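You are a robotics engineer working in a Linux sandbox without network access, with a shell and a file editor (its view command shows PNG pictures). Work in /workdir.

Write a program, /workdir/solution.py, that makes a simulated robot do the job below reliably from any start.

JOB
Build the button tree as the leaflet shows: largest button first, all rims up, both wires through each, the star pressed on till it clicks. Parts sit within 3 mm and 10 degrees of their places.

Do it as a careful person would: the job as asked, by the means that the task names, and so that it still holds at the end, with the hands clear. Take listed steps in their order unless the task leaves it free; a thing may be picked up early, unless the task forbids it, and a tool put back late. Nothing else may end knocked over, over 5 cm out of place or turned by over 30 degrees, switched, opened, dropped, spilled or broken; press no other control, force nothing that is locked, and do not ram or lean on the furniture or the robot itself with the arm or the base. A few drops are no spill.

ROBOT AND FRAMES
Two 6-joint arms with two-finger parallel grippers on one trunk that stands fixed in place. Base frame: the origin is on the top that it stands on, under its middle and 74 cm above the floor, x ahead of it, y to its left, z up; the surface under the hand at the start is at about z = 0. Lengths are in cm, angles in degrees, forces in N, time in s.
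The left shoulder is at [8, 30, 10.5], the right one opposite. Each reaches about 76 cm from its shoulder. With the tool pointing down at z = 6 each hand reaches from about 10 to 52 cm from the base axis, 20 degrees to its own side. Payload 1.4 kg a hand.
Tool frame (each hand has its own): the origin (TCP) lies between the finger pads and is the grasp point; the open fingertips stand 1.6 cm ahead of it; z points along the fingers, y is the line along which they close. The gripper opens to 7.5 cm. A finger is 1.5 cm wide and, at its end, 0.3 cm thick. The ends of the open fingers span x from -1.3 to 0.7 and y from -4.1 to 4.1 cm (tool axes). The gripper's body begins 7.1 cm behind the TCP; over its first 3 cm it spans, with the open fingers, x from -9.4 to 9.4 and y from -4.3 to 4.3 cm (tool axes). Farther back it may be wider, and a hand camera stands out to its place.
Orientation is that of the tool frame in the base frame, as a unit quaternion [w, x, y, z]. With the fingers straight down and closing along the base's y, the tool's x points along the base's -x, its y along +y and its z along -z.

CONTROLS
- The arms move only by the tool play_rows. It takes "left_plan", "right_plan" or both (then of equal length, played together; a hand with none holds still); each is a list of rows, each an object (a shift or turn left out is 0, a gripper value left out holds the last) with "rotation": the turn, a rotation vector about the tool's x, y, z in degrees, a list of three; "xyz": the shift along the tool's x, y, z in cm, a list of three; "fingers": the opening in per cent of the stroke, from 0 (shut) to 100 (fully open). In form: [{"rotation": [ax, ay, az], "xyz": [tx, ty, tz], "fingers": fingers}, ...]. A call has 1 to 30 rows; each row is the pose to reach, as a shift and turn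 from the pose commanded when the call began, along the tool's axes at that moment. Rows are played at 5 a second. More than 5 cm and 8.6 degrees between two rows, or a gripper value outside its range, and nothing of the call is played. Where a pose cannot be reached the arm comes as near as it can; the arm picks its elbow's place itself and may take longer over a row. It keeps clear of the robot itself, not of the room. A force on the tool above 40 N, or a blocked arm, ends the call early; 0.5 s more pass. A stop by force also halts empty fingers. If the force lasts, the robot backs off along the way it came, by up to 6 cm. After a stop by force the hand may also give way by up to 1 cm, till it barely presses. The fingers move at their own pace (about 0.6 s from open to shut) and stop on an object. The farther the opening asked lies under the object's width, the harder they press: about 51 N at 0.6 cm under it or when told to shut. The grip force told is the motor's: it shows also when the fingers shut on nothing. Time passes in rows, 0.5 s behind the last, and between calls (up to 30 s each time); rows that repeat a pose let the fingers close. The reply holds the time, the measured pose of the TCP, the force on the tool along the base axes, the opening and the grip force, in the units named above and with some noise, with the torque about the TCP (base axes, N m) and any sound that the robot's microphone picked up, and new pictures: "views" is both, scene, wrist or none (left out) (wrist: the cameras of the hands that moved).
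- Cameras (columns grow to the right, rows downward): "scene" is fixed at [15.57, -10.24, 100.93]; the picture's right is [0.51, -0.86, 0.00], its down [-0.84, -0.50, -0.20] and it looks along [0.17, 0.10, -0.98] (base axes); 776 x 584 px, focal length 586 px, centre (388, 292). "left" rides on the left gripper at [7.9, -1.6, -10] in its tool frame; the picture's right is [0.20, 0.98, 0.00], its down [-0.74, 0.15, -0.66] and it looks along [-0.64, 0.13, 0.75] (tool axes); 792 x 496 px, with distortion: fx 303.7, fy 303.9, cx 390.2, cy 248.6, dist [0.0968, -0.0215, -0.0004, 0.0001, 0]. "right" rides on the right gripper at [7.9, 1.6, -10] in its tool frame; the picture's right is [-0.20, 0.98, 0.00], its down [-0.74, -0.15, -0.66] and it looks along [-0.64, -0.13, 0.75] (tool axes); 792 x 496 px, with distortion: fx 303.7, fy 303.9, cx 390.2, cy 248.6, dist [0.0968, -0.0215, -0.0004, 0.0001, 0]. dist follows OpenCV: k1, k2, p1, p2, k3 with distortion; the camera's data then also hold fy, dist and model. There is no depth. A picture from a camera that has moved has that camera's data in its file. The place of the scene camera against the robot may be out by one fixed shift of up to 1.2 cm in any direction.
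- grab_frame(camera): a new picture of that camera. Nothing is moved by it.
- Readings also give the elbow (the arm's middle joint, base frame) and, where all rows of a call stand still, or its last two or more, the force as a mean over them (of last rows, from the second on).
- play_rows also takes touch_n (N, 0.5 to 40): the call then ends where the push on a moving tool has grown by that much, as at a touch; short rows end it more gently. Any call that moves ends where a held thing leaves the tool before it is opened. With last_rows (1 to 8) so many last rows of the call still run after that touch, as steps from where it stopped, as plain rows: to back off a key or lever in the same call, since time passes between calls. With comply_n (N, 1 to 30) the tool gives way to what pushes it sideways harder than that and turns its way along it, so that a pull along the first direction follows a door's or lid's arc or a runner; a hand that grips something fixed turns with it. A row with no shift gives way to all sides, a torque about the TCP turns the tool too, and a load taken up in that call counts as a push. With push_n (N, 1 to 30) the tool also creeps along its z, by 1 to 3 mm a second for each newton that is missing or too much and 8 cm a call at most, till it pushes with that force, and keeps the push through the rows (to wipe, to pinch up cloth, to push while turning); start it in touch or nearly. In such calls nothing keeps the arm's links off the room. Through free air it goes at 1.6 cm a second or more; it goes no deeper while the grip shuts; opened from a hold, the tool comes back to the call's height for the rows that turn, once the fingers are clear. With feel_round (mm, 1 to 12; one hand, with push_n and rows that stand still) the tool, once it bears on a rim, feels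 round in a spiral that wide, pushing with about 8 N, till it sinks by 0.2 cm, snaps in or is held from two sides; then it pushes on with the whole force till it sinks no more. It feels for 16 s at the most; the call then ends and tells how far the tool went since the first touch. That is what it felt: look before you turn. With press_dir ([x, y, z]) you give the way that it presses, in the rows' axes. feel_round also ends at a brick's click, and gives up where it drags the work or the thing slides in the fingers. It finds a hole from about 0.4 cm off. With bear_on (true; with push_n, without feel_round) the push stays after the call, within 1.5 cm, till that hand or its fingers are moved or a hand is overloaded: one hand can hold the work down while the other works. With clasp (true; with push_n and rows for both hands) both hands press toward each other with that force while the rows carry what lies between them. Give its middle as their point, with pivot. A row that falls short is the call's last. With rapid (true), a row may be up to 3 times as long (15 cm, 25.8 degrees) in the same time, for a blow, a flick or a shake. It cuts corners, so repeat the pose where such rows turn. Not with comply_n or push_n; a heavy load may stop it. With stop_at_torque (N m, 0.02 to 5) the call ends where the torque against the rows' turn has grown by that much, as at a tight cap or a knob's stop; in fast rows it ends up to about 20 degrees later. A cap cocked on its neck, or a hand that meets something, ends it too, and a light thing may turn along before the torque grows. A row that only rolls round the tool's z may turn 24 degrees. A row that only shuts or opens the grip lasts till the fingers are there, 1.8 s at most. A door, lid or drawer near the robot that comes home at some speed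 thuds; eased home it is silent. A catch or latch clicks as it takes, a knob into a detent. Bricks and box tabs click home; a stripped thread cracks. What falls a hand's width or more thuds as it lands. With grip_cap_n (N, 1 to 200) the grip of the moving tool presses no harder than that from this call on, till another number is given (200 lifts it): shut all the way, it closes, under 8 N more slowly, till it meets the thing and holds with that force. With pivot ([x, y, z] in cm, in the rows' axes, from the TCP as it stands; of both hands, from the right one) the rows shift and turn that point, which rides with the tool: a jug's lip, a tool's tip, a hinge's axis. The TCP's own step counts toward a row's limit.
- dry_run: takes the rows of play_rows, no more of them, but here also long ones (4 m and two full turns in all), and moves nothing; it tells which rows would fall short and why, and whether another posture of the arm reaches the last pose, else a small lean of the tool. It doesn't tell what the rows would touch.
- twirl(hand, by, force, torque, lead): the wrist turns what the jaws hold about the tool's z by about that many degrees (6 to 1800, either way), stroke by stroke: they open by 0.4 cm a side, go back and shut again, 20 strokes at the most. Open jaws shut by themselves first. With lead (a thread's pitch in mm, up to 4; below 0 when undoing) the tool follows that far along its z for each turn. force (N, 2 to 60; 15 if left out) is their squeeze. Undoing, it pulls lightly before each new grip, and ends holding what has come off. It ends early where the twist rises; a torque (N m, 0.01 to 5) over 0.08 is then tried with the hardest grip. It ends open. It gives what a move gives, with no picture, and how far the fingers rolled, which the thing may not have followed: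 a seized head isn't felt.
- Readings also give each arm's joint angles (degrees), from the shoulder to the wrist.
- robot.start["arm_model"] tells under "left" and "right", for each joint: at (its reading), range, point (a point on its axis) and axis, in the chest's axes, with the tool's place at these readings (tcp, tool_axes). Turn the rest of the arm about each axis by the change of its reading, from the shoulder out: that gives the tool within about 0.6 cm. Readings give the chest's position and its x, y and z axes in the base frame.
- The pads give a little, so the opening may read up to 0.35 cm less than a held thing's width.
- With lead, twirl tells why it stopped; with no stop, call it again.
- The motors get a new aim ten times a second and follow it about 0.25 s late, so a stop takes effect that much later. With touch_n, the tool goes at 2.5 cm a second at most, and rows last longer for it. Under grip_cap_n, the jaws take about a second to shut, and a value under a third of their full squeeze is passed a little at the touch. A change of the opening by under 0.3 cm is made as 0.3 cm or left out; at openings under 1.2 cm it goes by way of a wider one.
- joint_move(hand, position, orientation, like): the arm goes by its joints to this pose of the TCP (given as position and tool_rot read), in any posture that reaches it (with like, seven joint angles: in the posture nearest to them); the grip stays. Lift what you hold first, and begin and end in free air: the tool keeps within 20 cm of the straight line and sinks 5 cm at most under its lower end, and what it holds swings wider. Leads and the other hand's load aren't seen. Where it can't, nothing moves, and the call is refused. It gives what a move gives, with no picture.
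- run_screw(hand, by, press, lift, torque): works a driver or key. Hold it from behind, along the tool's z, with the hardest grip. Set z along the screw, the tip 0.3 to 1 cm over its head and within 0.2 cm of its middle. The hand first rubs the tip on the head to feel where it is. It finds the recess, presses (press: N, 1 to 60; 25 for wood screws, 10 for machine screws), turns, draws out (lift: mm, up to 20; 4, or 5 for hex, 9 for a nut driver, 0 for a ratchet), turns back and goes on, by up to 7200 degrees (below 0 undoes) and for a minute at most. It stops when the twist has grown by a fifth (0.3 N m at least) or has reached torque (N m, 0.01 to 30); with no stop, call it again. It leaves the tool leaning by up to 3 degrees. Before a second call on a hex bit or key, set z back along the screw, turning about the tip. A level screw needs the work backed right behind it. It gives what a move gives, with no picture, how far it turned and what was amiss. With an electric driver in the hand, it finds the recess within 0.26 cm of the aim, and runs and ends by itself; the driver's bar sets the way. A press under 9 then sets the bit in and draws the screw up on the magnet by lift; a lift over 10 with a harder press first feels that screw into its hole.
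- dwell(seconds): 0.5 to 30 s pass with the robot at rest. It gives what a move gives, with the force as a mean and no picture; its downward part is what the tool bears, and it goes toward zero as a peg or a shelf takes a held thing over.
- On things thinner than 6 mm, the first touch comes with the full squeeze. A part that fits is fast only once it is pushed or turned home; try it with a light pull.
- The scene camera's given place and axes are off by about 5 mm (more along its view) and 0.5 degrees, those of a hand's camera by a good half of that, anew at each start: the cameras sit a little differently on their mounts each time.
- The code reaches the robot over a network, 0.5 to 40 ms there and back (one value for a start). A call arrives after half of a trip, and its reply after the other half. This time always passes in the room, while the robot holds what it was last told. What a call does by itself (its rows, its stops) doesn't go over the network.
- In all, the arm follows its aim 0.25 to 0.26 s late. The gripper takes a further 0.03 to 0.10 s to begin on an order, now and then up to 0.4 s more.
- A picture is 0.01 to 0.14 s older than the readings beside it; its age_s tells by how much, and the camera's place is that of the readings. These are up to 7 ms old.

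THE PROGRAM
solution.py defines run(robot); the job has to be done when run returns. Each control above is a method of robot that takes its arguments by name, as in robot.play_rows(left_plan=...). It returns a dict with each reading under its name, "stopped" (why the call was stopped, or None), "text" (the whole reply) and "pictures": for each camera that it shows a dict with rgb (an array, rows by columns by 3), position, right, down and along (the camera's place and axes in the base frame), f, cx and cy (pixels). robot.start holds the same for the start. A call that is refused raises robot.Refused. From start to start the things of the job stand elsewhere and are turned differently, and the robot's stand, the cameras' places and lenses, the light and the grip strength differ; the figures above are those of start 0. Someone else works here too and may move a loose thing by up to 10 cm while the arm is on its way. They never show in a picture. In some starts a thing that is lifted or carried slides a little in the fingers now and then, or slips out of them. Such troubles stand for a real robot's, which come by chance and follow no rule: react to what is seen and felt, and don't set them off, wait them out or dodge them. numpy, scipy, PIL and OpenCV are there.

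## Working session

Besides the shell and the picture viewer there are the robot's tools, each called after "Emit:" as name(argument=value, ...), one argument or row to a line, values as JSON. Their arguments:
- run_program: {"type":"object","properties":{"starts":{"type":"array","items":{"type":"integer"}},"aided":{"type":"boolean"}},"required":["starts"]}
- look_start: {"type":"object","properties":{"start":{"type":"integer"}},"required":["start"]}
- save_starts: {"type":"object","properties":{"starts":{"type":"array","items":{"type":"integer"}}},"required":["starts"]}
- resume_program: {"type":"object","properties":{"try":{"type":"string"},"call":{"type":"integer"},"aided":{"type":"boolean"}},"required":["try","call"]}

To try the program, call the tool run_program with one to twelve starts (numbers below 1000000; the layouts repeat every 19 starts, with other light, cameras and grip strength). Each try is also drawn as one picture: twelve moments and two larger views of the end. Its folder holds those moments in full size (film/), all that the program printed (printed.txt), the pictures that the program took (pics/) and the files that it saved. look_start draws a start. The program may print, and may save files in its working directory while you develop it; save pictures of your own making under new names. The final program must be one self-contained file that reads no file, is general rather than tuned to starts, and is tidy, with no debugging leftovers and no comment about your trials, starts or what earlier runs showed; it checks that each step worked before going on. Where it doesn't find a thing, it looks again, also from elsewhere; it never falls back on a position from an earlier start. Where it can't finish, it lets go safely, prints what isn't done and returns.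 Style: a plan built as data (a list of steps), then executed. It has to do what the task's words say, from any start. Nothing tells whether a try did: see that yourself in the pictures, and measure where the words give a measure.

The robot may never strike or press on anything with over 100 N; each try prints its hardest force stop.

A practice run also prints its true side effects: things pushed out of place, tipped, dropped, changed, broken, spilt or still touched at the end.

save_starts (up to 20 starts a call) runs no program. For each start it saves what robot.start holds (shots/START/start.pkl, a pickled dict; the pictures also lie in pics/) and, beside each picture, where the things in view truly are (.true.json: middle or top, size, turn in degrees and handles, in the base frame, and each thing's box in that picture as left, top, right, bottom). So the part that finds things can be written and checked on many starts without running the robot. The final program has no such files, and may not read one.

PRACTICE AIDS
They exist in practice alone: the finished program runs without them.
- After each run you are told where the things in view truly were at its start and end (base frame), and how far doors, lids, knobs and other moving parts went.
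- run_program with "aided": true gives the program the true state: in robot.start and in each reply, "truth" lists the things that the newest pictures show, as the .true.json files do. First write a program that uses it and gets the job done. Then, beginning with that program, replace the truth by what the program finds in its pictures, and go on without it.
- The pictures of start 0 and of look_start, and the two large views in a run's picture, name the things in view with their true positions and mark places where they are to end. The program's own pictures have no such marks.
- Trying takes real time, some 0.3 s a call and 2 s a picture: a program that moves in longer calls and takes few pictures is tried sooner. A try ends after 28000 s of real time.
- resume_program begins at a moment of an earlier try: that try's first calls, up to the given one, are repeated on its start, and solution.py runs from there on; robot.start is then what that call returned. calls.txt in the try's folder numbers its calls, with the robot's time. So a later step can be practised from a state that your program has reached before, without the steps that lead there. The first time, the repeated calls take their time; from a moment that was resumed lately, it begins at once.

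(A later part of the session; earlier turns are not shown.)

View /tmp/m2.png

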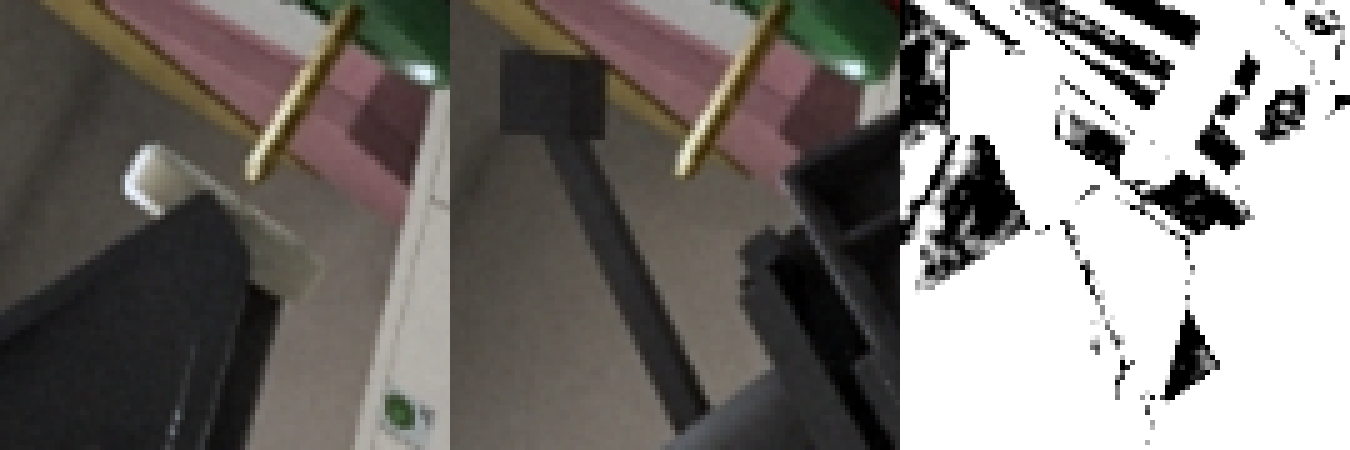

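```bash
cd /workdir/dev && wc -l p1.py p2.py p3.py p4.py && cat p1.py
```

```text
  132 p1.py
  664 p2.py
  318 p3.py
  754 p4.py
 1868 total
"""Builds the button tree: seven buttons, largest first, then the star.

Each arm first learns its joint offsets by looking at the stand.  A part is
then found in the hand's camera, taken from the table and steered onto the
wires while both hands' cameras watch it from two sides.
Lengths are in cm, angles in degrees, poses are 4 x 4 matrices.
"""
import copy
from collections import namedtuple
from contextlib import suppress
from itertools import product

import cv2
import numpy as np
from scipy.ndimage import gaussian_filter1d, map_coordinates
from scipy.spatial import ConvexHull
from scipy.spatial.transform import Rotation

# ---------------------------------------------------------------- geometry

X, Y, Z = np.eye(3)
RNG = np.random.default_rng(0)
inv = np.linalg.inv


def length(v):
    return np.linalg.norm(v, axis=-1)


def unit(v):
    return v / np.maximum(length(v), 1e-9)[..., None]


def wrap(angle, period=360):
    return (angle + period / 2) % period - period / 2


def bearing(v):
    return np.degrees(np.arctan2(v[..., 1], v[..., 0]))


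def shift(v):
    """The pose(s) that shift by the vector(s) v."""
    v = np.asarray(v, float)
    pose = np.tile(np.eye(4), v.shape[:-1] + (1, 1))
    pose[..., :3, 3] = v
    return pose


def turn(axis, angle=1.0):
    """The pose(s) that turn by the rotation vector(s) axis * angle."""
    v = np.radians(np.asarray(angle, float)[..., None] * axis)
    pose = shift(np.zeros(v.shape))
    pose[..., :3, :3] = Rotation.from_rotvec(v.reshape(-1, 3)).as_matrix().reshape(v.shape + (3,))
    return pose


def rotvec(pose):
    flat = Rotation.from_matrix(pose[..., :3, :3].reshape(-1, 3, 3)).as_rotvec(degrees=True)
    return flat.reshape(pose.shape[:-2] + (3,))


def angle_between(a, b):
    return length(rotvec(a @ inv(b)))


def place(pose):
    return pose[..., :3, 3]


def apply(pose, points):
    return points @ np.swapaxes(pose[..., :3, :3], -1, -2) + place(pose)[..., None, :]


def nudge(pose, step, spin=np.zeros(3)):
    """The pose shifted and turned about its own origin, both along the base axes."""
    return shift(place(pose) + step) @ turn(spin) @ shift(-place(pose)) @ pose


def hand(yaw, tilt):
    """Tool orientation with the fingers leaning by tilt from straight down toward yaw."""
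    return turn(Z, yaw) @ turn(Y, 180 - np.asarray(tilt, float))


# -------------------------------------------------------------- kinematics

BASES = {"left": np.array([6.0, 30, 0]), "right": np.array([6.0, -30, 0])}
AXES = np.array([Z, Y, Y, Y, Z, X])
LINKS = np.array([[2, 0, 10.5], [0, 0, 26.4], [24.5, 0, 6], [7.4, 0, 0], [0, 0, 0], [16.63, 0, -4.4]])
LOW = np.array([-140, -88, -66, -88, -84, -118])
HIGH = np.array([140, 118, 85, 88, 84, 118])
STROKE = 7.5


def frames(base, q):
    """The frames of the six joints and of the tool, for joint angles q."""
    pose, chain = shift(base), []
    for k in range(6):
        pose = pose @ turn(AXES[k], q[..., k])
        chain.append(pose)
        pose = pose @ shift(LINKS[k])
    return np.stack(chain + [pose @ turn(Y, 90)], -3)


def forward(base, q):
    return frames(base, q)[..., 6, :, :]


def inverse(base, pose):
    """Joint angles for the tool pose(s); out of reach, the elbow is beyond its limit."""
    wrist = shift(-base) @ pose @ turn(Y, -90) @ shift(-LINKS[5])
    swing = bearing(place(wrist))
    m = turn(Z, -swing) @ wrist
    pitch = np.arctan2(-m[..., 2, 0], m[..., 0, 0])
    side_bend = np.arcsin(np.clip(m[..., 1, 0], -1, 1))
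    roll = np.arctan2(-m[..., 1, 2], m[..., 1, 1])
    r = m[..., 0, 3] - LINKS[0, 0] - LINKS[3, 0] * np.cos(pitch)
    z = m[..., 2, 3] - LINKS[0, 2] + LINKS[3, 0] * np.sin(pitch)
    upper, fore = length(LINKS[1:3])
    bend = np.arccos(np.clip((r * r + z * z - upper ** 2 - fore ** 2) / (2 * upper * fore), -1, 1))
    shoulder = np.arctan2(r, z) - np.arctan2(fore * np.sin(bend), upper + fore * np.cos(bend))
    elbow = bend - np.arctan2(LINKS[2, 0], LINKS[2, 2])
    rest = np.degrees([shoulder, elbow, pitch - shoulder - elbow, side_bend, roll])
    return np.stack([swing, *rest], -1)


def twists(base, q, point):
    """How a point on the hand shifts (cm) and turns (radians) per radian of each joint: 6 x 6."""
    chain = frames(base, q)[:6]
    axes = np.einsum("kij,kj->ki", chain[:, :3, :3], AXES)
    return np.c_[np.cross(axes, point - place(chain)), axes].T
```

```bash
cd /workdir/dev && cat p2.py
```

```text
# ------------------------------------------------------------------ shapes

# Colours are (hue, strength) in the plane of log colour ratios.
RED, WOOD, BRASS, GOLD, DARK = (27, 0.55), (62, 0.45), (77, 0.55), (78, 0.75), (0, 0)
BUTTONS = {5.8: (154, 0.40), 5.3: (140, 0.45), 4.8: (197, 0.55), 4.3: (27, 0.80),
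           3.8: (156, 0.47), 3.2: (75, 0.14), 2.6: (132, 0.43)}
PALE = 0.2
HOLE_OFFSET, REEL_TOP, WIRE_TOP = 0.6, 6.2, 12.9
PATCH_HEIGHT = 0.7  # at which a patch of colour is taken to lie
TIP = 1.6  # from the grasp point to the fingertips
# How far a part may be off in the fingers; one that lies square between the pads can only slide and turn on them.
SQUARE_DOUBT, LOOSE_DOUBT = np.array([[0.3, 0.03, 0.3, 0, 6, 0], [0.3, 0.3, 0.3, 6, 6, 6]])


class Trouble(Exception):
    """A step did not work."""


class Solid:
    """A convex piece of a thing.  Its outline is looked for only if it has a colour; slop is its play."""

    def __init__(self, corners, colour=None, slop=0.0):
        self.corners, self.colour, self.slop = np.array(corners, float), colour, slop
        self.planes = np.unique(ConvexHull(self.corners).equations.round(5), axis=0)

    def hides(self, eye, points, margin):
        """Which of the points lie behind or inside the solid, grown by margin."""
        near = self.planes[:, :3] @ eye + self.planes[:, 3] - margin
        far = points @ self.planes[:, :3].T + self.planes[:, 3] - margin
        crossing = near / np.where(near == far, 1e-9, near - far)
        enter = np.where(near >= far, crossing, 0).max(-1, initial=0)
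        return enter < np.where(near < far, crossing, 1).min(-1, initial=1)


def ring(radius, height, x=0.0, count=40):
    angles = np.linspace(0, 2 * np.pi, count, endpoint=False)
    return np.c_[x + radius * np.cos(angles), radius * np.sin(angles), np.full(count, height)]


def lathed(profile, colour=None, x=0.0, sides=40):
    """A solid of revolution about an upright axis, from (radius, height) pairs."""
    return Solid(np.vstack([ring(r, z, x, sides) for r, z in profile]), colour)


def slab(*sections, colour=None):
    """A solid through rectangles, each given as (xs, ys, z)."""
    return Solid([(x, y, z) for xs, ys, z in sections for x in xs for y in ys], colour)


class Thing:
    """Solids that move together.  The origin is the middle of the underside; holes and wires lie along x."""

    middle, rest_doubt = 0.0, np.zeros(6)
    on_edge = draggable = False
    area_range = 0.5, 1.7  # how much of its area a patch of its colour may cover

    def __init__(self, name, solids, pose=None):
        self.name, self.solids, self.pose = name, solids, pose
        self.distance = np.inf  # from the camera that last placed it
        self.lift, self.level = 0.0, True  # how far over the table it was spotted, and whether it lies on it
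        self.lost_at = None
        self.fallen = False  # whether it may lie any way up, and on other things
        self.reliefs = [], []  # how much of a rim has shown on its upper and its lower face

    def lost(self, how="is not where it was"):
        """Forgets where the thing is, and returns the trouble that this may mean."""
        if self.pose is not None:
            self.lost_at, self.pose = self.centre, None
        return Trouble(f"the {self.name} {how}")

    def at(self, pose):
        twin = copy.copy(self)
        twin.pose = pose
        return twin

    def guesses(self, view, middles):
        """The poses in which it may lie on the table near these places."""
        return shift(middles)

    def shoved(self, shove):
        """About where a shove leaves it."""
        return shift(0.8 * shove) @ self.pose

    def fills(self, hold, width):
        """Whether fingers that are so far apart can be holding it in that way."""
        return abs(width + 0.17 - self.span(hold)) < 0.3

    def on_table(self):
        """Its pose as spotted, set down on the table."""
        return shift(-Z * self.lift) @ self.pose

    def looks_like(self, other):
        return abs(self.solids[0].colour[0] - other.solids[0].colour[0]) < 30

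    @property
    def centre(self):
        return place(self.pose @ shift(Z * self.middle))

    @property
    def upright(self):
        return self.pose[2, 2] > 0.7


def grid(*values):
    return (axis.ravel().astype(float) for axis in np.meshgrid(*values))


class Button(Thing):
    """A hold is a part's pose in the axes of the tool that holds it."""

    height, middle, floor = 0.8, 0.4, 0.64
    over = shift(Z * height) @ turn(X, 180)

    def __init__(self, across, colour):
        r = across / 2
        super().__init__(f"{across} cm button", [lathed([(r - 0.04, 0), (r, 0.07), (r, 0.67), (r - 0.07, 0.78)], colour)])
        self.radius, self.area = r, np.pi * r * (r + 0.4)

    @property
    def on_edge(self):
        return abs(self.pose[2, 2]) < 0.6

    @property
    def draggable(self):
        return not self.on_edge

    def guesses(self, view, middles):
        yield from shift(middles)
        for middle, yaw in product(middles[:4 * self.fallen], range(0, 180, 30)):
            seen, ray = middle + Z * PATCH_HEIGHT, place(view.pose) - middle
            centre = seen + ray * (self.radius - PATCH_HEIGHT) / ray[2]
            yield shift(centre) @ turn(Z, yaw) @ turn(X, 90) @ shift(-Z * self.middle)

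    def on_table(self):
        return super().on_table() if self.on_edge else self.shoved(np.zeros(3))

    def shoved(self, shove):
        return shift(self.centre * [1, 1, 0] + shove) @ turn(Z, bearing(self.pose[:3, 0]))

    def note_rim(self, view):
        """Notes how much of a rim shows on the face that a view sees."""
        below = int(self.pose[:3, 2] @ (place(view.pose) - self.centre) < 0)
        self.reliefs[below].append(rim_relief(view, self.pose @ self.over if below else self.pose, self.radius))

    def is_rim_down(self):
        """Whether its upper face shows less of a rim than the lower, or than a rim does at the least."""
        upper, lower = (np.median(reliefs or 0.018) for reliefs in self.reliefs)
        return upper < lower

    def span(self, hold):
        return np.full(hold.shape[:-2], 2 * self.radius)

    def held_doubt(self, hold):
        return SQUARE_DOUBT

    def passable(self, hold):
        """Whether the hold leaves the top free for the other hand."""
        return ~from_above(hold)

    def top_holds(self):
        """Holds by the rim with the fingertips just short of the underside, and their costs."""
        yaw, tilt = grid(range(0, 360, 10), [-30, -22, -10, 0, 10, 15, 20, 25, 30, 35])
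        height = 0.08 + 0.45 * np.abs(np.sin(np.radians(tilt))) + 0.3 * np.cos(np.radians(tilt))
        return inv(shift(np.outer(height, Z)) @ hand(yaw, tilt) @ shift([-0.12, 0, 0.3 - TIP])), ((tilt - 22) / 20) ** 2

    def grasps(self):
        """Tool poses that take it from where it lies, the holds that they give, and their costs."""
        holds, costs = self.top_holds()
        holds = holds if self.upright else holds @ self.over
        return self.pose @ inv(holds), holds, costs + (np.inf if self.on_edge else 0)


class Star(Thing):
    height, middle, radius, area, area_range = 4.4, 1.9, 2.5, 11.0, (0.3, 3)
    # It lies on its side or stands; after a fall it may also be on edge or on two points.
    rests = [shift([0, 1.7, 1.45]) @ turn(X, 103), np.eye(4),
             shift([-1.7, 0, 1.2]) @ turn(Y, 79), shift([-0.7, 0, 3.57]) @ turn(Y, 144)]
    rest_doubt = np.array([0, 0, 0.05, 8, 8, 15])

    def __init__(self):
        point = np.array([(x, y, z) for x, z in [(0, 0), (0.54, 0.74), (0, 1.87), (-0.54, 0.74)] for y in (-0.35, 0.35)])
        points = [Solid(apply(shift(Z * 2.55) @ turn(Y, 72 * k), point), GOLD) for k in range(5)]
        super().__init__("star", [lathed([(1.2, 0), (1.2, 1.3)], GOLD)] + points)

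    def guesses(self, view, middles):
        """For each way to lie, the turns with which most of it falls on its colour."""
        foot, *points = (0.85 * solid.corners + 0.15 * solid.corners.mean(0) for solid in self.solids)
        yaws, (x, y) = np.arange(0, 360, 10), grid(*[np.arange(-1.5, 1.6, 0.375)] * 2)
        for rest, middle in product(self.rests if self.fallen else self.rests[:2], middles):
            poses = shift(middle + np.c_[x, y, 0 * x]) @ turn(Z, yaws)[:, None] @ rest
            pixels = view.pixels(apply(poses, np.vstack([foot[::5], *points])))
            cover = np.tanh(likeness(view.sample(pixels), GOLD) / 0.2).mean(-1)
            best = cover.max(1)
            peaks = (best >= np.roll(best, 1)) & (best > np.roll(best, -1)) & (best > 0.6)
            yield from (poses[k, cover[k].argmax()] for k in np.argsort(-best * peaks)[:3] if peaks[k])

    def span(self, hold):
        """The width between the fingers: across the points, the faces or the foot, or from end to end."""
        closing = np.abs(hold[..., 1, :3]).argmax(-1)
        return np.where(from_above(hold), np.choose(closing, [3.56, 0.7, 0]), np.where(closing == 2, self.height, 2.4))

    def held_doubt(self, hold):
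        return SQUARE_DOUBT if self.span(hold) == 0.7 else LOOSE_DOUBT

    def passable(self, hold):
        return self.span(hold) == 2.4

    def fills(self, hold, width):
        return super().fills(hold, width) if from_above(hold) or self.passable(hold) else width > 1.5

    def top_holds(self):
        """Holds by its two faces or, less firmly, by its side points, and their costs."""
        yaw, tilt = grid([0, 90, 180, 270], range(0, 46, 5))
        points = yaw % 180 > 0
        tools = shift(np.outer(np.where(points, 3.13, 1.95), Z)) @ hand(yaw, tilt) @ shift(np.outer(0.7 * points - TIP, Z))
        return inv(tools), ((tilt - 18) / 20) ** 2 + 6 * points

    def grasps(self):
        """On its side it is taken by the foot or, just to move it, from end to end."""
        if self.upright:
            holds, costs = self.top_holds()
            return self.pose @ inv(holds), holds, costs
        # Each way: the place along the star, the fingers' turn, how far they may be askew and line it up, a cost.
        ways = np.array([(0.7, 0, askew, (askew / 14) ** 2) for askew in (-24, -12, 0, 12, 24)] + [(2.2, 90, 0, 4)])
        way, side, tilt = grid(range(len(ways)), [0, 180], range(-32, 41, 6))
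        along, yaw, askew, costs = ways[way.astype(int)].T
        middles = apply(self.pose, np.outer(along, Z)) - np.outer(0.1 * (along > 1), Z)
        tools, lined_up = (shift(middles) @ hand(bearing(self.pose[:3, 2]) + side + yaw + off, tilt)
                           @ shift([0.1, 0, 0.65 - TIP]) for off in (askew, 0))
        awkward = (along < 1) & np.where(side, tilt > 15, tilt < 0)
        return tools, inv(lined_up) @ self.pose, np.where(awkward, np.inf, costs + ((tilt - 12) / 25) ** 2)


def from_above(hold):
    """Whether the hand comes from above when the part is upright."""
    return hold[..., 2, 2] < -0.6


class Stand(Thing):
    radius, area = 5.0, 85.0
    rest_doubt = np.array([0, 0, 0, 0, 0, 2])

    def __init__(self):
        wire = [(0.15, REEL_TOP), (0.15, WIRE_TOP - 0.25), (0.03, WIRE_TOP)]
        super().__init__("stand", [lathed([(5, 0), (5, 1.06), (4.92, 1.18), (2, 1.5)], RED),
                                   lathed([(2.1, REEL_TOP - 0.5), (2.1, REEL_TOP)], WOOD),
                                   lathed([(1.7, 1.5), (1.7, REEL_TOP - 0.5)], sides=16)]
                         + [lathed(wire, BRASS, x, 12) for x in (-HOLE_OFFSET, HOLE_OFFSET)])
        self.top, self.height = REEL_TOP, WIRE_TOP  # where the next part will sit, and the highest point

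    def stack(self, part):
        self.solids = self.solids + [Solid(solid.corners + Z * self.top, solid.colour, 0.05) for solid in part.solids]
        self.top += part.height
        self.height = max(self.height, self.top)


class Backdrop(namedtuple("Backdrop", "leaflet boxes")):
    """The leaflet, by the pose of its foot's middle, and the x at which the boxes beside it begin."""

    def room(self, points):
        x, y, z = np.moveaxis(apply(inv(self.leaflet), points), -1, 0)
        return np.minimum(np.maximum(0.9 * (z / 2 - x), np.abs(y) - 23),  # it leans back
                          np.max([self.boxes - points[..., 0], z - 8.3, 19 - np.abs(y)], 0))


def finger(sign, y=0.0):
    """A finger in the tool's axes, with its pad in the plane at y."""
    end = ((-0.58, 0.58), (y, y + 0.29 * sign), TIP)
    waist = ((-2.86, 0.73), (y, y + 0.7 * sign), -1.3)
    root = ((-8.2, 1.4), (y, y + 2.3 * sign), -6.2)
    return [slab(end, waist, colour=DARK), slab(waist, root)]


HOLE = lathed([(0.2, 0), (0.2, 0.1)], sides=8)
FINGERS = {sign: finger(sign) for sign in (-1, 1)}
PALM = [slab(((-9.4, 1.2), (-4.3, 4.3), -6.2), ((-9.4, 1.2), (-4.3, 4.3), -10)),
        lathed([(3.2, -10), (3.2, -19)], x=-4.4, sides=8)]


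def hand_things(pose, width):
    """The palm and the two fingers of a hand."""
    fingers = [Thing("finger", FINGERS[sign], pose @ shift(Y * sign * width / 2)) for sign in (-1, 1)]
    return [Thing("palm", PALM, pose)] + fingers


def in_sight(eye, points, things, margin=0.1, own=None):
    """Which of the points none of the things hides from the eye."""
    free = np.ones(points.shape[:-1], bool)
    for thing in things:
        back = inv(thing.pose)
        local_eye, local = apply(back, eye[None])[0], apply(back, points)
        for solid in thing.solids:
            if solid is not own:
                free &= ~solid.hides(local_eye, local, margin)
    return free


# ---------------------------------------------------------------- pictures

class Lens:
    def __init__(self, picture):
        self.focus = np.array([picture["f"], picture.get("fy", picture["f"])])
        self.centre = np.array([picture["cx"], picture["cy"]])
        self.warp = np.array(picture.get("dist", np.zeros(5)), float)
        self.size = np.array(picture["rgb"].shape[1::-1])

    def pixels(self, local):
        """Where points given in the camera's axes show in the picture."""
        flat = local[..., :2] / np.maximum(local[..., 2:], 1e-3)
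        k1, k2, p1, p2, k3 = self.warp
        r = np.minimum((flat ** 2).sum(-1, keepdims=True), 3.5)
        skew = np.array([p2, p1])
        gain = 1 + r * (k1 + r * (k2 + r * k3)) + 2 * (flat @ skew)[..., None]
        return (flat * gain + r * skew) * self.focus + self.centre

    def rays(self, pixels):
        flat = cv2.undistortPoints(((pixels - self.centre) / self.focus).reshape(-1, 1, 2), np.eye(3), self.warp)
        return np.c_[flat[:, 0], np.ones(len(flat))]

    def shows(self, pixels, border):
        return ((pixels > border) & (pixels < self.size - 1 - border)).all(-1)


def camera_pose(picture):
    pose = shift(picture["position"])
    pose[:3, :3] = Rotation.from_matrix(np.array([picture[k] for k in ("right", "down", "along")]).T).as_matrix()
    return pose


class View:
    """A hand camera's picture with its grey balanced.  Its pose follows the arm's offsets and its own play."""

    def __init__(self, picture, arm):
< truncated lines 336-430 >
...s, eye, thing, solid, around) if solid.colour else ([],) * 3
        if not len(points):
            continue
        lines = pixels[:, None] + steps[:, None] * normals[:, None]
        strips = [lines + k * normals[:, None, ::-1] * [1, -1] for k in (-1, 0, 1)]
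        colours = np.mean([view.sample(strip) for strip in strips], 0)
        slope = length(gaussian_filter1d(colours ** GAMMA, 1.2, 1, order=1))
        slope /= GAMMA * (colours.mean((1, 2))[:, None] + 20) ** (GAMMA - 0.5)
        like = likeness(colours, solid.colour)
        if 0 < solid.colour[1] < PALE:  # it is also where the picture is washed out, or has changed
            before = np.mean([(view.empty or view).sample(strip) for strip in strips], 0)
            change = length(np.log((colours + 10) / (before + 10)))
            like = np.max([like, (colours.mean(-1) - 230) / 15, (change - 0.05) / 0.1], 0).clip(0, 1)
        fade = 4 * np.clip(np.roll(like, 3, 1) - np.roll(like, -4, 1), 0, 0.5) + view.lenience
        peak = (slope >= np.roll(slope, 1, 1)) & (slope > np.roll(slope, -1, 1)) & (np.abs(steps) <= reach)
        clear = peak * np.minimum(fade, 1) * np.minimum(slope / 0.25, 1)
        at_shifts = np.rint(2 * (normals @ shifts.T - steps[0])).astype(int)
        votes += np.take_along_axis(gaussian_filter1d(clear, 1 + reach / 5, 1), at_shifts, 1).sum(0)
        profiles[solid] = points, pixels, normals, slope, peak * slope ** 0.5 * fade, clear
    agreed, found = shifts[(votes * (1 - 0.2 * (length(shifts) / reach) ** 2)).argmax()], {}
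    for solid, (points, pixels, normals, slope, merit, clear) in profiles.items():
        near = np.exp(-((steps - (normals @ agreed)[:, None]) / (0.7 * reach)) ** 2)
        rows, best = np.arange(len(points)), (merit * near).argmax(1).clip(1, len(steps) - 2)
        a, b, c = (slope[rows, best + k] for k in (-1, 0, 1))
        miss = steps[best] + 0.25 * np.clip((a - c) / np.minimum(a - 2 * b + c, -1e-9), -1, 1)
        found[solid] = points, pixels + miss[:, None] * normals, normals, clear[rows, best]
    return found


def evidence(lens, eye, thing, matches, scale):
    """Normal equations (6 x 7) for a thing's shift and turn in one view, and how many of its points agree."""
    equations, count, agree = np.zeros((7, 7)), 0, 0
    for solid, (points, pixels, normals, clear) in matches.items():
        world = apply(thing.pose, points)
        probes = lens.pixels(apply(inv(eye), world + 0.01 * np.eye(4, 3, -1)[:, None]))
        miss, *beside = ((probes - pixels) * normals).sum(-1)
        push = (np.array(beside) - miss).T / 0.01
        rows = np.c_[push, np.cross(world - place(thing.pose), push), miss, normals, np.ones(len(miss))]
        full = rows.T @ (rows * (clear / (scale ** 2 + miss ** 2))[:, None])
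        # The whole outline may be shifted and grown a little without telling anything about the pose.
        slop = 0.15 + solid.slop * length(push).mean()
        shared = full[7:, 7:] + np.diag(1 / np.array([slop, slop, 0.3]) ** 2)
        equations += full[:7, :7] - full[:7, 7:] @ np.linalg.solve(shared, full[7:, :7])
        count, agree = count + len(miss), agree + (clear * (np.abs(miss) < 0.5 + 0.03 * length(push))).sum()
    return equations[:6], count, agree


def fit(views, doubts, around=(), reaches=(6, 4, 3, 2), play=0.0, learn=False, afresh=True, held=None):
    """Moves things till their outlines lie on the edges in the views (those found earlier, unless afresh).

    doubts maps each thing to how far it may be off: x, y, z and the turns about them.  play is the
    degrees by which the joints may be off in one view; with learn, the arms' own errors are fitted too.
    held is a thing that rides on the hand of the first view; its doubts are in that tool's axes.
    Returns, for each view and thing, how many outline points are in sight and how many of them agree.
    """
    arms = list({view.arm: 0 for view in views})
    spreads = {**doubts, **{view: [play] * 6 for view in views}, **{arm: learn * ARM_DOUBT for arm in arms}}
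    ends = np.cumsum([len(spread) for spread in spreads.values()])
    slot = {key: np.arange(end - len(spreads[key]), end) for key, end in zip(spreads, ends)}
    stiffness = 1 / np.maximum(np.concatenate(list(spreads.values())), 1e-5) ** 2
    moved = np.zeros(len(stiffness))
    per_degree = np.diag(np.r_[1, 1, 1, np.radians([1, 1, 1])])
    tally = np.zeros((len(views), len(doubts), 2))
    for reach in reaches:
        for view in views if afresh else ():
            hiding = [*doubts, *around, *view.own_hand()]
            view.matches.update({thing: edges(view, thing, hiding, reach) | view.holes.get(thing, {}) for thing in doubts})
        for scale in (reach / 2, reach / 3.5):
            normal, pull, tool = np.diag(stiffness), stiffness * moved, views[0].tool
            axes = {thing: np.kron(np.eye(2), tool[:3, :3] if thing is held else np.eye(3)) for thing in doubts}
            for i, view in enumerate(views):
                eye = view.pose
                for j, thing in enumerate(doubts):
                    if view.matches.get(thing):
                        equations, *tally[i, j] = evidence(view.lens, eye, thing, view.matches[thing], scale)
                        joints = view.levers(thing)
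                        lever = np.c_[per_degree @ axes[thing], views[0].levers(thing) if thing is held else 0 * joints,
                                      -joints, -joints @ np.eye(6, 9) - np.eye(6, 3) @ view.arm.base_shifts]
                        columns = np.r_[slot[thing], slot[views[0]], slot[view], slot[view.arm]]
                        np.add.at(normal, np.ix_(columns, columns), lever.T @ equations[:, :6] @ lever)
                        np.add.at(pull, columns, lever.T @ equations[:, 6])
            step = -np.linalg.solve(normal, pull)
            moved += step
            for thing in doubts:
                thing.pose = nudge(thing.pose, *(axes[thing] @ step[slot[thing]]).reshape(2, 3))
            for view in views:
                view.play = view.play + step[slot[view]]
            for arm in arms:
                arm.set_errors(arm.errors + step[slot[arm]])
            if held:
                held.pose = views[0].tool @ inv(tool) @ held.pose
    return tally


def share(tally):
    """The share of the outline points that agree; too few points count against it."""
    return tally[..., 1] / (tally[..., 0] + 8)


def face_wires(views, stand):
    """Turns the stand till its wires lie where they show."""
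    angles = np.arange(-90, 90, 1.0)
    wires = [(x, 0, z) for x in (-HOLE_OFFSET, HOLE_OFFSET) for z in np.linspace(stand.top + 0.5, WIRE_TOP - 0.3, 12)]
    world = apply(stand.pose @ turn(Z, angles), np.array(wires))
    total = np.zeros(len(angles))
    for view in views:
        pixels = view.pixels(world)
        usable = view.lens.shows(pixels, 2) & in_sight(place(view.pose), world, view.own_hand())
        total += (likeness(view.sample(pixels), BRASS) * usable.all(0)).mean(1)
    stand.pose = stand.pose @ turn(Z, angles[gaussian_filter1d(total, 2, mode="wrap").argmax()])


def face_holes(view, part, within=90):
    """Turns a button till its holes lie on two dark spots, and notes in the view where these show."""
    cell, floor = 0.02, part.floor if part.pose[:3, 2] @ (place(view.pose) - part.centre) > 0 else 0
    ticks = np.arange(-60, 61) * cell
    face = np.stack(np.meshgrid(ticks, ticks, [floor]), -1)[:, :, 0]
    dark = likeness(view.sample(view.pixels(apply(part.pose, face))), DARK).astype(np.float32)
    spots = np.maximum(cv2.GaussianBlur(dark, (0, 0), 0.1 / cell) - cv2.GaussianBlur(dark, (0, 0), 0.22 / cell), 0)
    spins = turn(Z, np.arange(-within, within, 0.5))
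    pairs = np.array([cv2.getRectSubPix(spots, (35, 35), 60 + hole) * cv2.getRectSubPix(spots, (35, 35), 60 - hole)
                      for hole in spins[:, :2, 0] * HOLE_OFFSET / cell])
    best, row, column = np.unravel_index(pairs.argmax(), pairs.shape)
    part.dbg = np.array([column - 17, row - 17]) * cell, rotvec(spins[best])[2], pairs.max() ** 0.5
    if pairs.max() > 0.1 ** 2:
        holes = np.repeat([[-HOLE_OFFSET, 0, floor], [HOLE_OFFSET, 0, floor]], 8, 0)
        pixels = view.pixels(apply(part.pose @ shift([(column - 17) * cell, (row - 17) * cell, 0]) @ spins[best], holes))
        view.holes[part] = {HOLE: (holes, pixels, np.tile(ring(1, 0, count=8)[:, :2], (2, 1)), np.ones(16))}
        part.pose = part.pose @ spins[best]


def rim_relief(view, pose, radius):
    """How far the inner wall of a rim stands out from the floor and the rim's top, on the far side of a button's face."""
    eye, wall = place(view.pose), max(0.78 * radius, 1.07)
    section = np.array([[wall - 0.12, 0, Button.floor], [wall, 0, 0.72], [wall + 0.09, 0, Button.height]])
    spins = turn(Z, bearing(-apply(inv(pose), eye[None])[0]) + np.linspace(-75, 75, 60))
    local = apply(spins[:, None], section + np.outer([-0.05, 0, 0.05], X)[:, None])
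    off_holes = length(np.abs(local[:, 1, 0, :2]) - [HOLE_OFFSET, 0]) > 0.36
    usable = (off_holes & in_sight(eye, apply(pose, local), view.own_hand(), 0.12).all((1, 2)))[:, None, None]
    shade = likeness(view.sample(view.pixels(apply(pose, local))), DARK) * usable
    floor, middle, top = (shade.reshape(10, -1, 3, 3).sum(1) / (usable.reshape(10, -1, 1, 1).sum(1) + 1)).T
    return np.abs(middle - np.median([floor, middle, top], 0)).mean(1).max()


def candidates(view, thing):
    """Where the thing was last, and where the colours tell that it may lie; a fallen one may touch one of its colour."""
    last = thing.lost_at if thing.pose is None else thing.centre
    if last is not None and view.lens.shows(view.pixels(last[None]), 0).all():
        yield last[:2]
    patches = [(outer, cv2.moments(outer)) for outer in view.patches(thing.solids[0].colour)]
    least, most = np.multiply(thing.area_range, thing.area) * (np.array([0.6, 1.6]) if thing.fallen else 1)
    yield from ((m["m10"] / m["m00"], m["m01"] / m["m00"]) for outer, m in patches if least < m["m00"] < most)
    for outer, m in patches:
        if thing.fallen and isinstance(thing, Button) and 1.2 * thing.area < m["m00"] < 200:
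            ticks = (np.arange(low, high, 0.7 * thing.radius) for low, high in zip(outer.min(0), outer.max(0)))
            yield from (xy for xy in zip(*grid(*ticks)) if cv2.pointPolygonTest(outer, xy, True) > thing.radius / 2)


def spot(view, thing, doubt=0.3, backdrop=Backdrop(shift(58 * X), 58)):
    """The thing where it lies on the table in a view, or None; doubt is how far off the table may be (cm)."""
    best, found = 0.6, None
    doubts = thing.rest_doubt + [3, 3, doubt, 2 * doubt, 2 * doubt, 0] + thing.fallen * np.array([0, 0, 0.4, 10, 10, 15])
    middles = np.array([(x, y, 0) for x, y in candidates(view, thing) if x > -8 and abs(y) < 56]).reshape(-1, 3)
    for rest in thing.guesses(view, middles[backdrop.room(middles) > -1.5]):
        twin = thing.at(rest)
        twin.solids = [solid for solid in thing.solids if solid.colour != BRASS]  # the wires may be turned any way
        twin.distance = length(place(view.pose) - twin.centre)
        reach = 4 + 80 * thing.radius / twin.distance
        if share(fit([view], {twin: doubts}, (), [reach] * (1 + (doubt > 1)) + [6, 3])) < 0.25:
            continue
        score = share(fit([view], {twin: doubts / 2}, (), (3, 2)))[0, 0]
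        lean, twin.lift = length(twin.pose[2, :3] - rest[2, :3]), (twin.centre - thing.at(rest).centre)[2]
        twin.level = abs(twin.pose[2, 2] - rest[2, 2]) < 0.1 and lean < 0.07 + doubt / 10 + 0.3 * isinstance(thing, Star)
        twin.level &= abs(twin.lift) < 2.5 * doubt
        if score > best and (twin.level or thing.fallen and -0.4 < twin.lift < 2):
            best, found = score, twin
        if best > 0.85:
            break
    return found


def find_backdrop(views):
    """The feet of the leaflet and of the boxes: the long straight edges on the table that the views agree on."""
    xs, ys = np.arange(30, 75, 0.25), np.arange(-55, 55, 0.25)
    table = np.stack(np.meshgrid(xs, ys, [0]), -1)[:, :, 0]
    total, count = 0, 1
    for view in views:
        pixels = view.pixels(table)
        shown = view.lens.shows(pixels, 2) & in_sight(place(view.pose), table, view.own_hand(), 0.5)
        step = np.abs(gaussian_filter1d(likeness(view.sample(pixels), DARK), 1, order=1))
        total, count = total + shown * np.minimum(gaussian_filter1d(step, 2), 0.04), count + shown
    x, y, yaw = grid(xs[:-40], range(-20, 21, 2), range(-15, 16))
    feet = shift(np.c_[x, y, 0 * x]) @ turn(Z, yaw)
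    cells = 4 * (apply(feet, np.outer(range(-20, 21), Y)) - table[0, 0])
    best = map_coordinates(total / count, [cells[..., 1], cells[..., 0]], order=1).mean(1).argmax()
    beside = (total / count)[np.abs(np.abs(ys - y[best]) - 34) < 10].mean(0)
    return Backdrop(shift(-X) @ feet[best], xs[beside.argmax()] - 1)


def learn_mount(arm, views):
    """Shifts the camera on its mount till the open fingers show where they are."""
    blend = copy.copy(views[0])
    blend.image = np.percentile([view.image for view in views], 80, 0).astype(np.float32)
    blend.width, blend.matches = None, {}
    fingers = Thing("fingers", finger(-1, -STROKE / 2) + finger(1, STROKE / 2), blend.tool)
    if share(fit([blend], {fingers: [0.4] * 3 + [0] * 3}, reaches=(16, 12, 8, 5, 3, 2))) > 0.6:
        arm.mount = inv(fingers.pose) @ blend.pose


def learn_offsets(views, stand, buttons):
    """Finds the joint offsets with which all views agree on where the stand and the buttons are."""
    def adjust(things):
        for view in views:
            view.play = np.zeros(6)
            view.arm.set_errors(np.zeros(9))
        doubts = {thing: [5, 5, 0, 0, 0, 0] for thing in things}
        return fit(views, doubts, reaches=(60, 30, 15, 8, 4, 2, 2), play=0.15, learn=True, afresh=False)

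    # First by the height and tilt at which unmistakable things seem to lie, then by their places in all views.
    plain = [stand] + [one for one in buttons if sum(one.looks_like(other) for other in buttons) == 1]
    alone = [twin for view in views for thing in plain if (twin := spot(view, thing, 2.0))]
    for twin in alone:
        twin.pose = shift(place(twin.pose) * [1, 1, 0]) @ turn(Z, bearing(twin.pose[:3, 0]))
    adjust(alone)
    shared = []
    for thing in [stand, *buttons]:
        seen = {view: twin for view in views if (twin := spot(view, thing, 0.4))}
        if len(seen) > 1:
            places = np.array([place(twin.pose) * [1, 1, 0] for twin in seen.values()])
            shared.append(thing.at(shift(places[(length(places[:, None] - places) < 3).sum(1).argmax()])))
            for view, twin in seen.items():
                spin = turn(Z, bearing(twin.pose[:3, 0]))
                view.matches[shared[-1]] = {solid: (apply(spin, points), *rest)
                                            for solid, (points, *rest) in view.matches[twin].items()}
    return adjust(shared)
```

```bash
cd /workdir/dev && sed -n 332,434p p2.py
```

```text
class View:
    """A hand camera's picture with its grey balanced.  Its pose follows the arm's offsets and its own play."""

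    def __init__(self, picture, arm):
        rgb = picture["rgb"].astype(np.float32) + 1
        light = rgb.mean(2)
        bright = light >= np.median(light)
        self.image = rgb / np.median(rgb[bright] / light[bright, None], 0)
        self.arm, self.lens, self.width = arm, arm.lens, arm.width
        self.read = inverse(arm.told_base, camera_pose(picture) @ inv(arm.told_mount))
        self.play = np.zeros(6)
        self.matches, self.holes = {}, {}
        self.empty = None  # a view from the same place before the held part came
        self.lenience = 0.2  # what an edge counts where the thing's colour does not show at it

    @property
    def q(self):
        return self.read + self.arm.offsets + self.play

    @property
    def tool(self):
        return forward(self.arm.base, self.q)

    @property
    def pose(self):
        return self.tool @ self.arm.mount

    def levers(self, thing):
        """How a thing would shift (cm) and turn (radians) per degree of each joint, if it rode on this hand."""
        return np.radians(twists(self.arm.base, self.q, place(thing.pose)))

    def own_hand(self):
        return [] if self.width is None else hand_things(self.tool, self.width)

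    def pixels(self, points):
        return self.lens.pixels(apply(inv(self.pose), points))

    def sample(self, pixels):
        flat = pixels.reshape(len(pixels), -1, 2).astype(np.float32)
        colours = cv2.remap(self.image, flat, None, cv2.INTER_LINEAR, borderMode=cv2.BORDER_REPLICATE)
        return colours.reshape(pixels.shape[:-1] + (3,))

    def patches(self, colour):
        """The outlines of the patches of a colour, as they lie over the table."""
        mask = likeness(cv2.GaussianBlur(self.image, (0, 0), 1), colour) > min(0.6, 0.3 + 0.04 / colour[1])
        mask = cv2.morphologyEx(mask.astype(np.uint8), cv2.MORPH_OPEN, np.ones((3, 3)))
        pose, found = self.pose, []
        for contour in cv2.findContours(mask, cv2.RETR_EXTERNAL, cv2.CHAIN_APPROX_SIMPLE)[0]:
            rays = self.lens.rays(cv2.convexHull(contour)[:, 0]) @ pose[:3, :3].T
            if cv2.contourArea(contour) > 60 and unit(rays)[:, 2].max() < -0.25:
                found.append(np.float32(pose[:2, 3] + rays[:, :2] * (PATCH_HEIGHT - pose[2, 3]) / rays[:, 2:]))
        return found


def likeness(rgb, colour):
    """About 1 where a pixel has the colour and 0 where it is grey or of another hue."""
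    if colour is DARK:
        return -np.log(rgb.mean(-1) + 10)
    red, green, blue = np.moveaxis(np.log(rgb + 10), -1, 0)
    a, b = (red - green) / 2 ** 0.5, (red + green - 2 * blue) / 6 ** 0.5
    cos, sin = np.cos(np.radians(colour[0])), np.sin(np.radians(colour[0]))
    along, aside = a * cos + b * sin, b * cos - a * sin
    return np.clip(along / colour[1], 0, 1) * np.exp(-(aside / (0.05 + 0.3 * np.abs(along))) ** 2)


# ------------------------------------------------- fitting shapes to pictures

GAMMA = 2.2  # a lens blurs in linear light, so edges are located there
ARM_DOUBT = np.array([0.8, 0.6, 1.2, 3, 2, 2, 0.25, 0.25, 0.3])  # joint offsets, then a shift of the base


def outline(lens, eye, thing, solid, around):
    """Visible points of a solid's outline (in the thing's axes), their pixels and outward normals."""
    to_camera = inv(eye) @ thing.pose
    local = apply(to_camera, solid.corners)
    flat = local[:, :2] / np.maximum(local[:, 2:], 1)
    order = cv2.convexHull(flat.astype(np.float32), returnPoints=False)[:, 0]
    order = np.r_[order, order[0]]
    arc = np.r_[0, np.cumsum(length(np.diff(flat[order], axis=0)))] * lens.focus[0]
    marks = np.linspace(1, arc[-1] - 1, min(int(arc[-1] / 2.5) + 3, 160)) + np.array([[0], [-0.5], [0.5]])
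    points = np.stack([np.interp(marks, arc, c) for c in solid.corners[order].T], -1)
    pixels, before, after = lens.pixels(apply(to_camera, points))
    normals = unit(after - before)[:, ::-1] * [1, -1]
    good = lens.shows(pixels, 5)
    world, eye = apply(thing.pose, points[0, good]), place(eye)
    alike = Thing("backdrop", [other for other in thing.solids if other.colour == solid.colour], thing.pose)
    good[good] = (in_sight(eye, world, [other for other in around if other is not thing])
                  & in_sight(eye, world, [thing], -0.01, solid) & in_sight(eye, 2 * world - eye, [alike], -0.01, solid))
    return points[0, good], pixels[good], normals[good]


def edges(view, thing, around, reach):
    """For each solid in sight: outline points, where their edges show within reach pixels, normals, clearness."""
    eye, steps, profiles = view.pose, np.arange(-reach - 3, reach + 3.1, 0.5), {}
    shifts = np.stack(np.meshgrid(*[np.arange(-reach, reach + 0.1, max(0.5, reach / 12))] * 2), -1).reshape(-1, 2)
    shifts = shifts[length(shifts) <= reach]
    votes = np.zeros(len(shifts))
    for solid in thing.solids:
        points, pixels, normals = outline(view.lens, eye, thing, solid, around) if solid.colour else ([],) * 3
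        if not len(points):
            continue
        lines = pixels[:, None] + steps[:, None] * normals[:, None]
        strips = [lines + k * normals[:, None, ::-1] * [1, -1] for k in (-1, 0, 1)]
```

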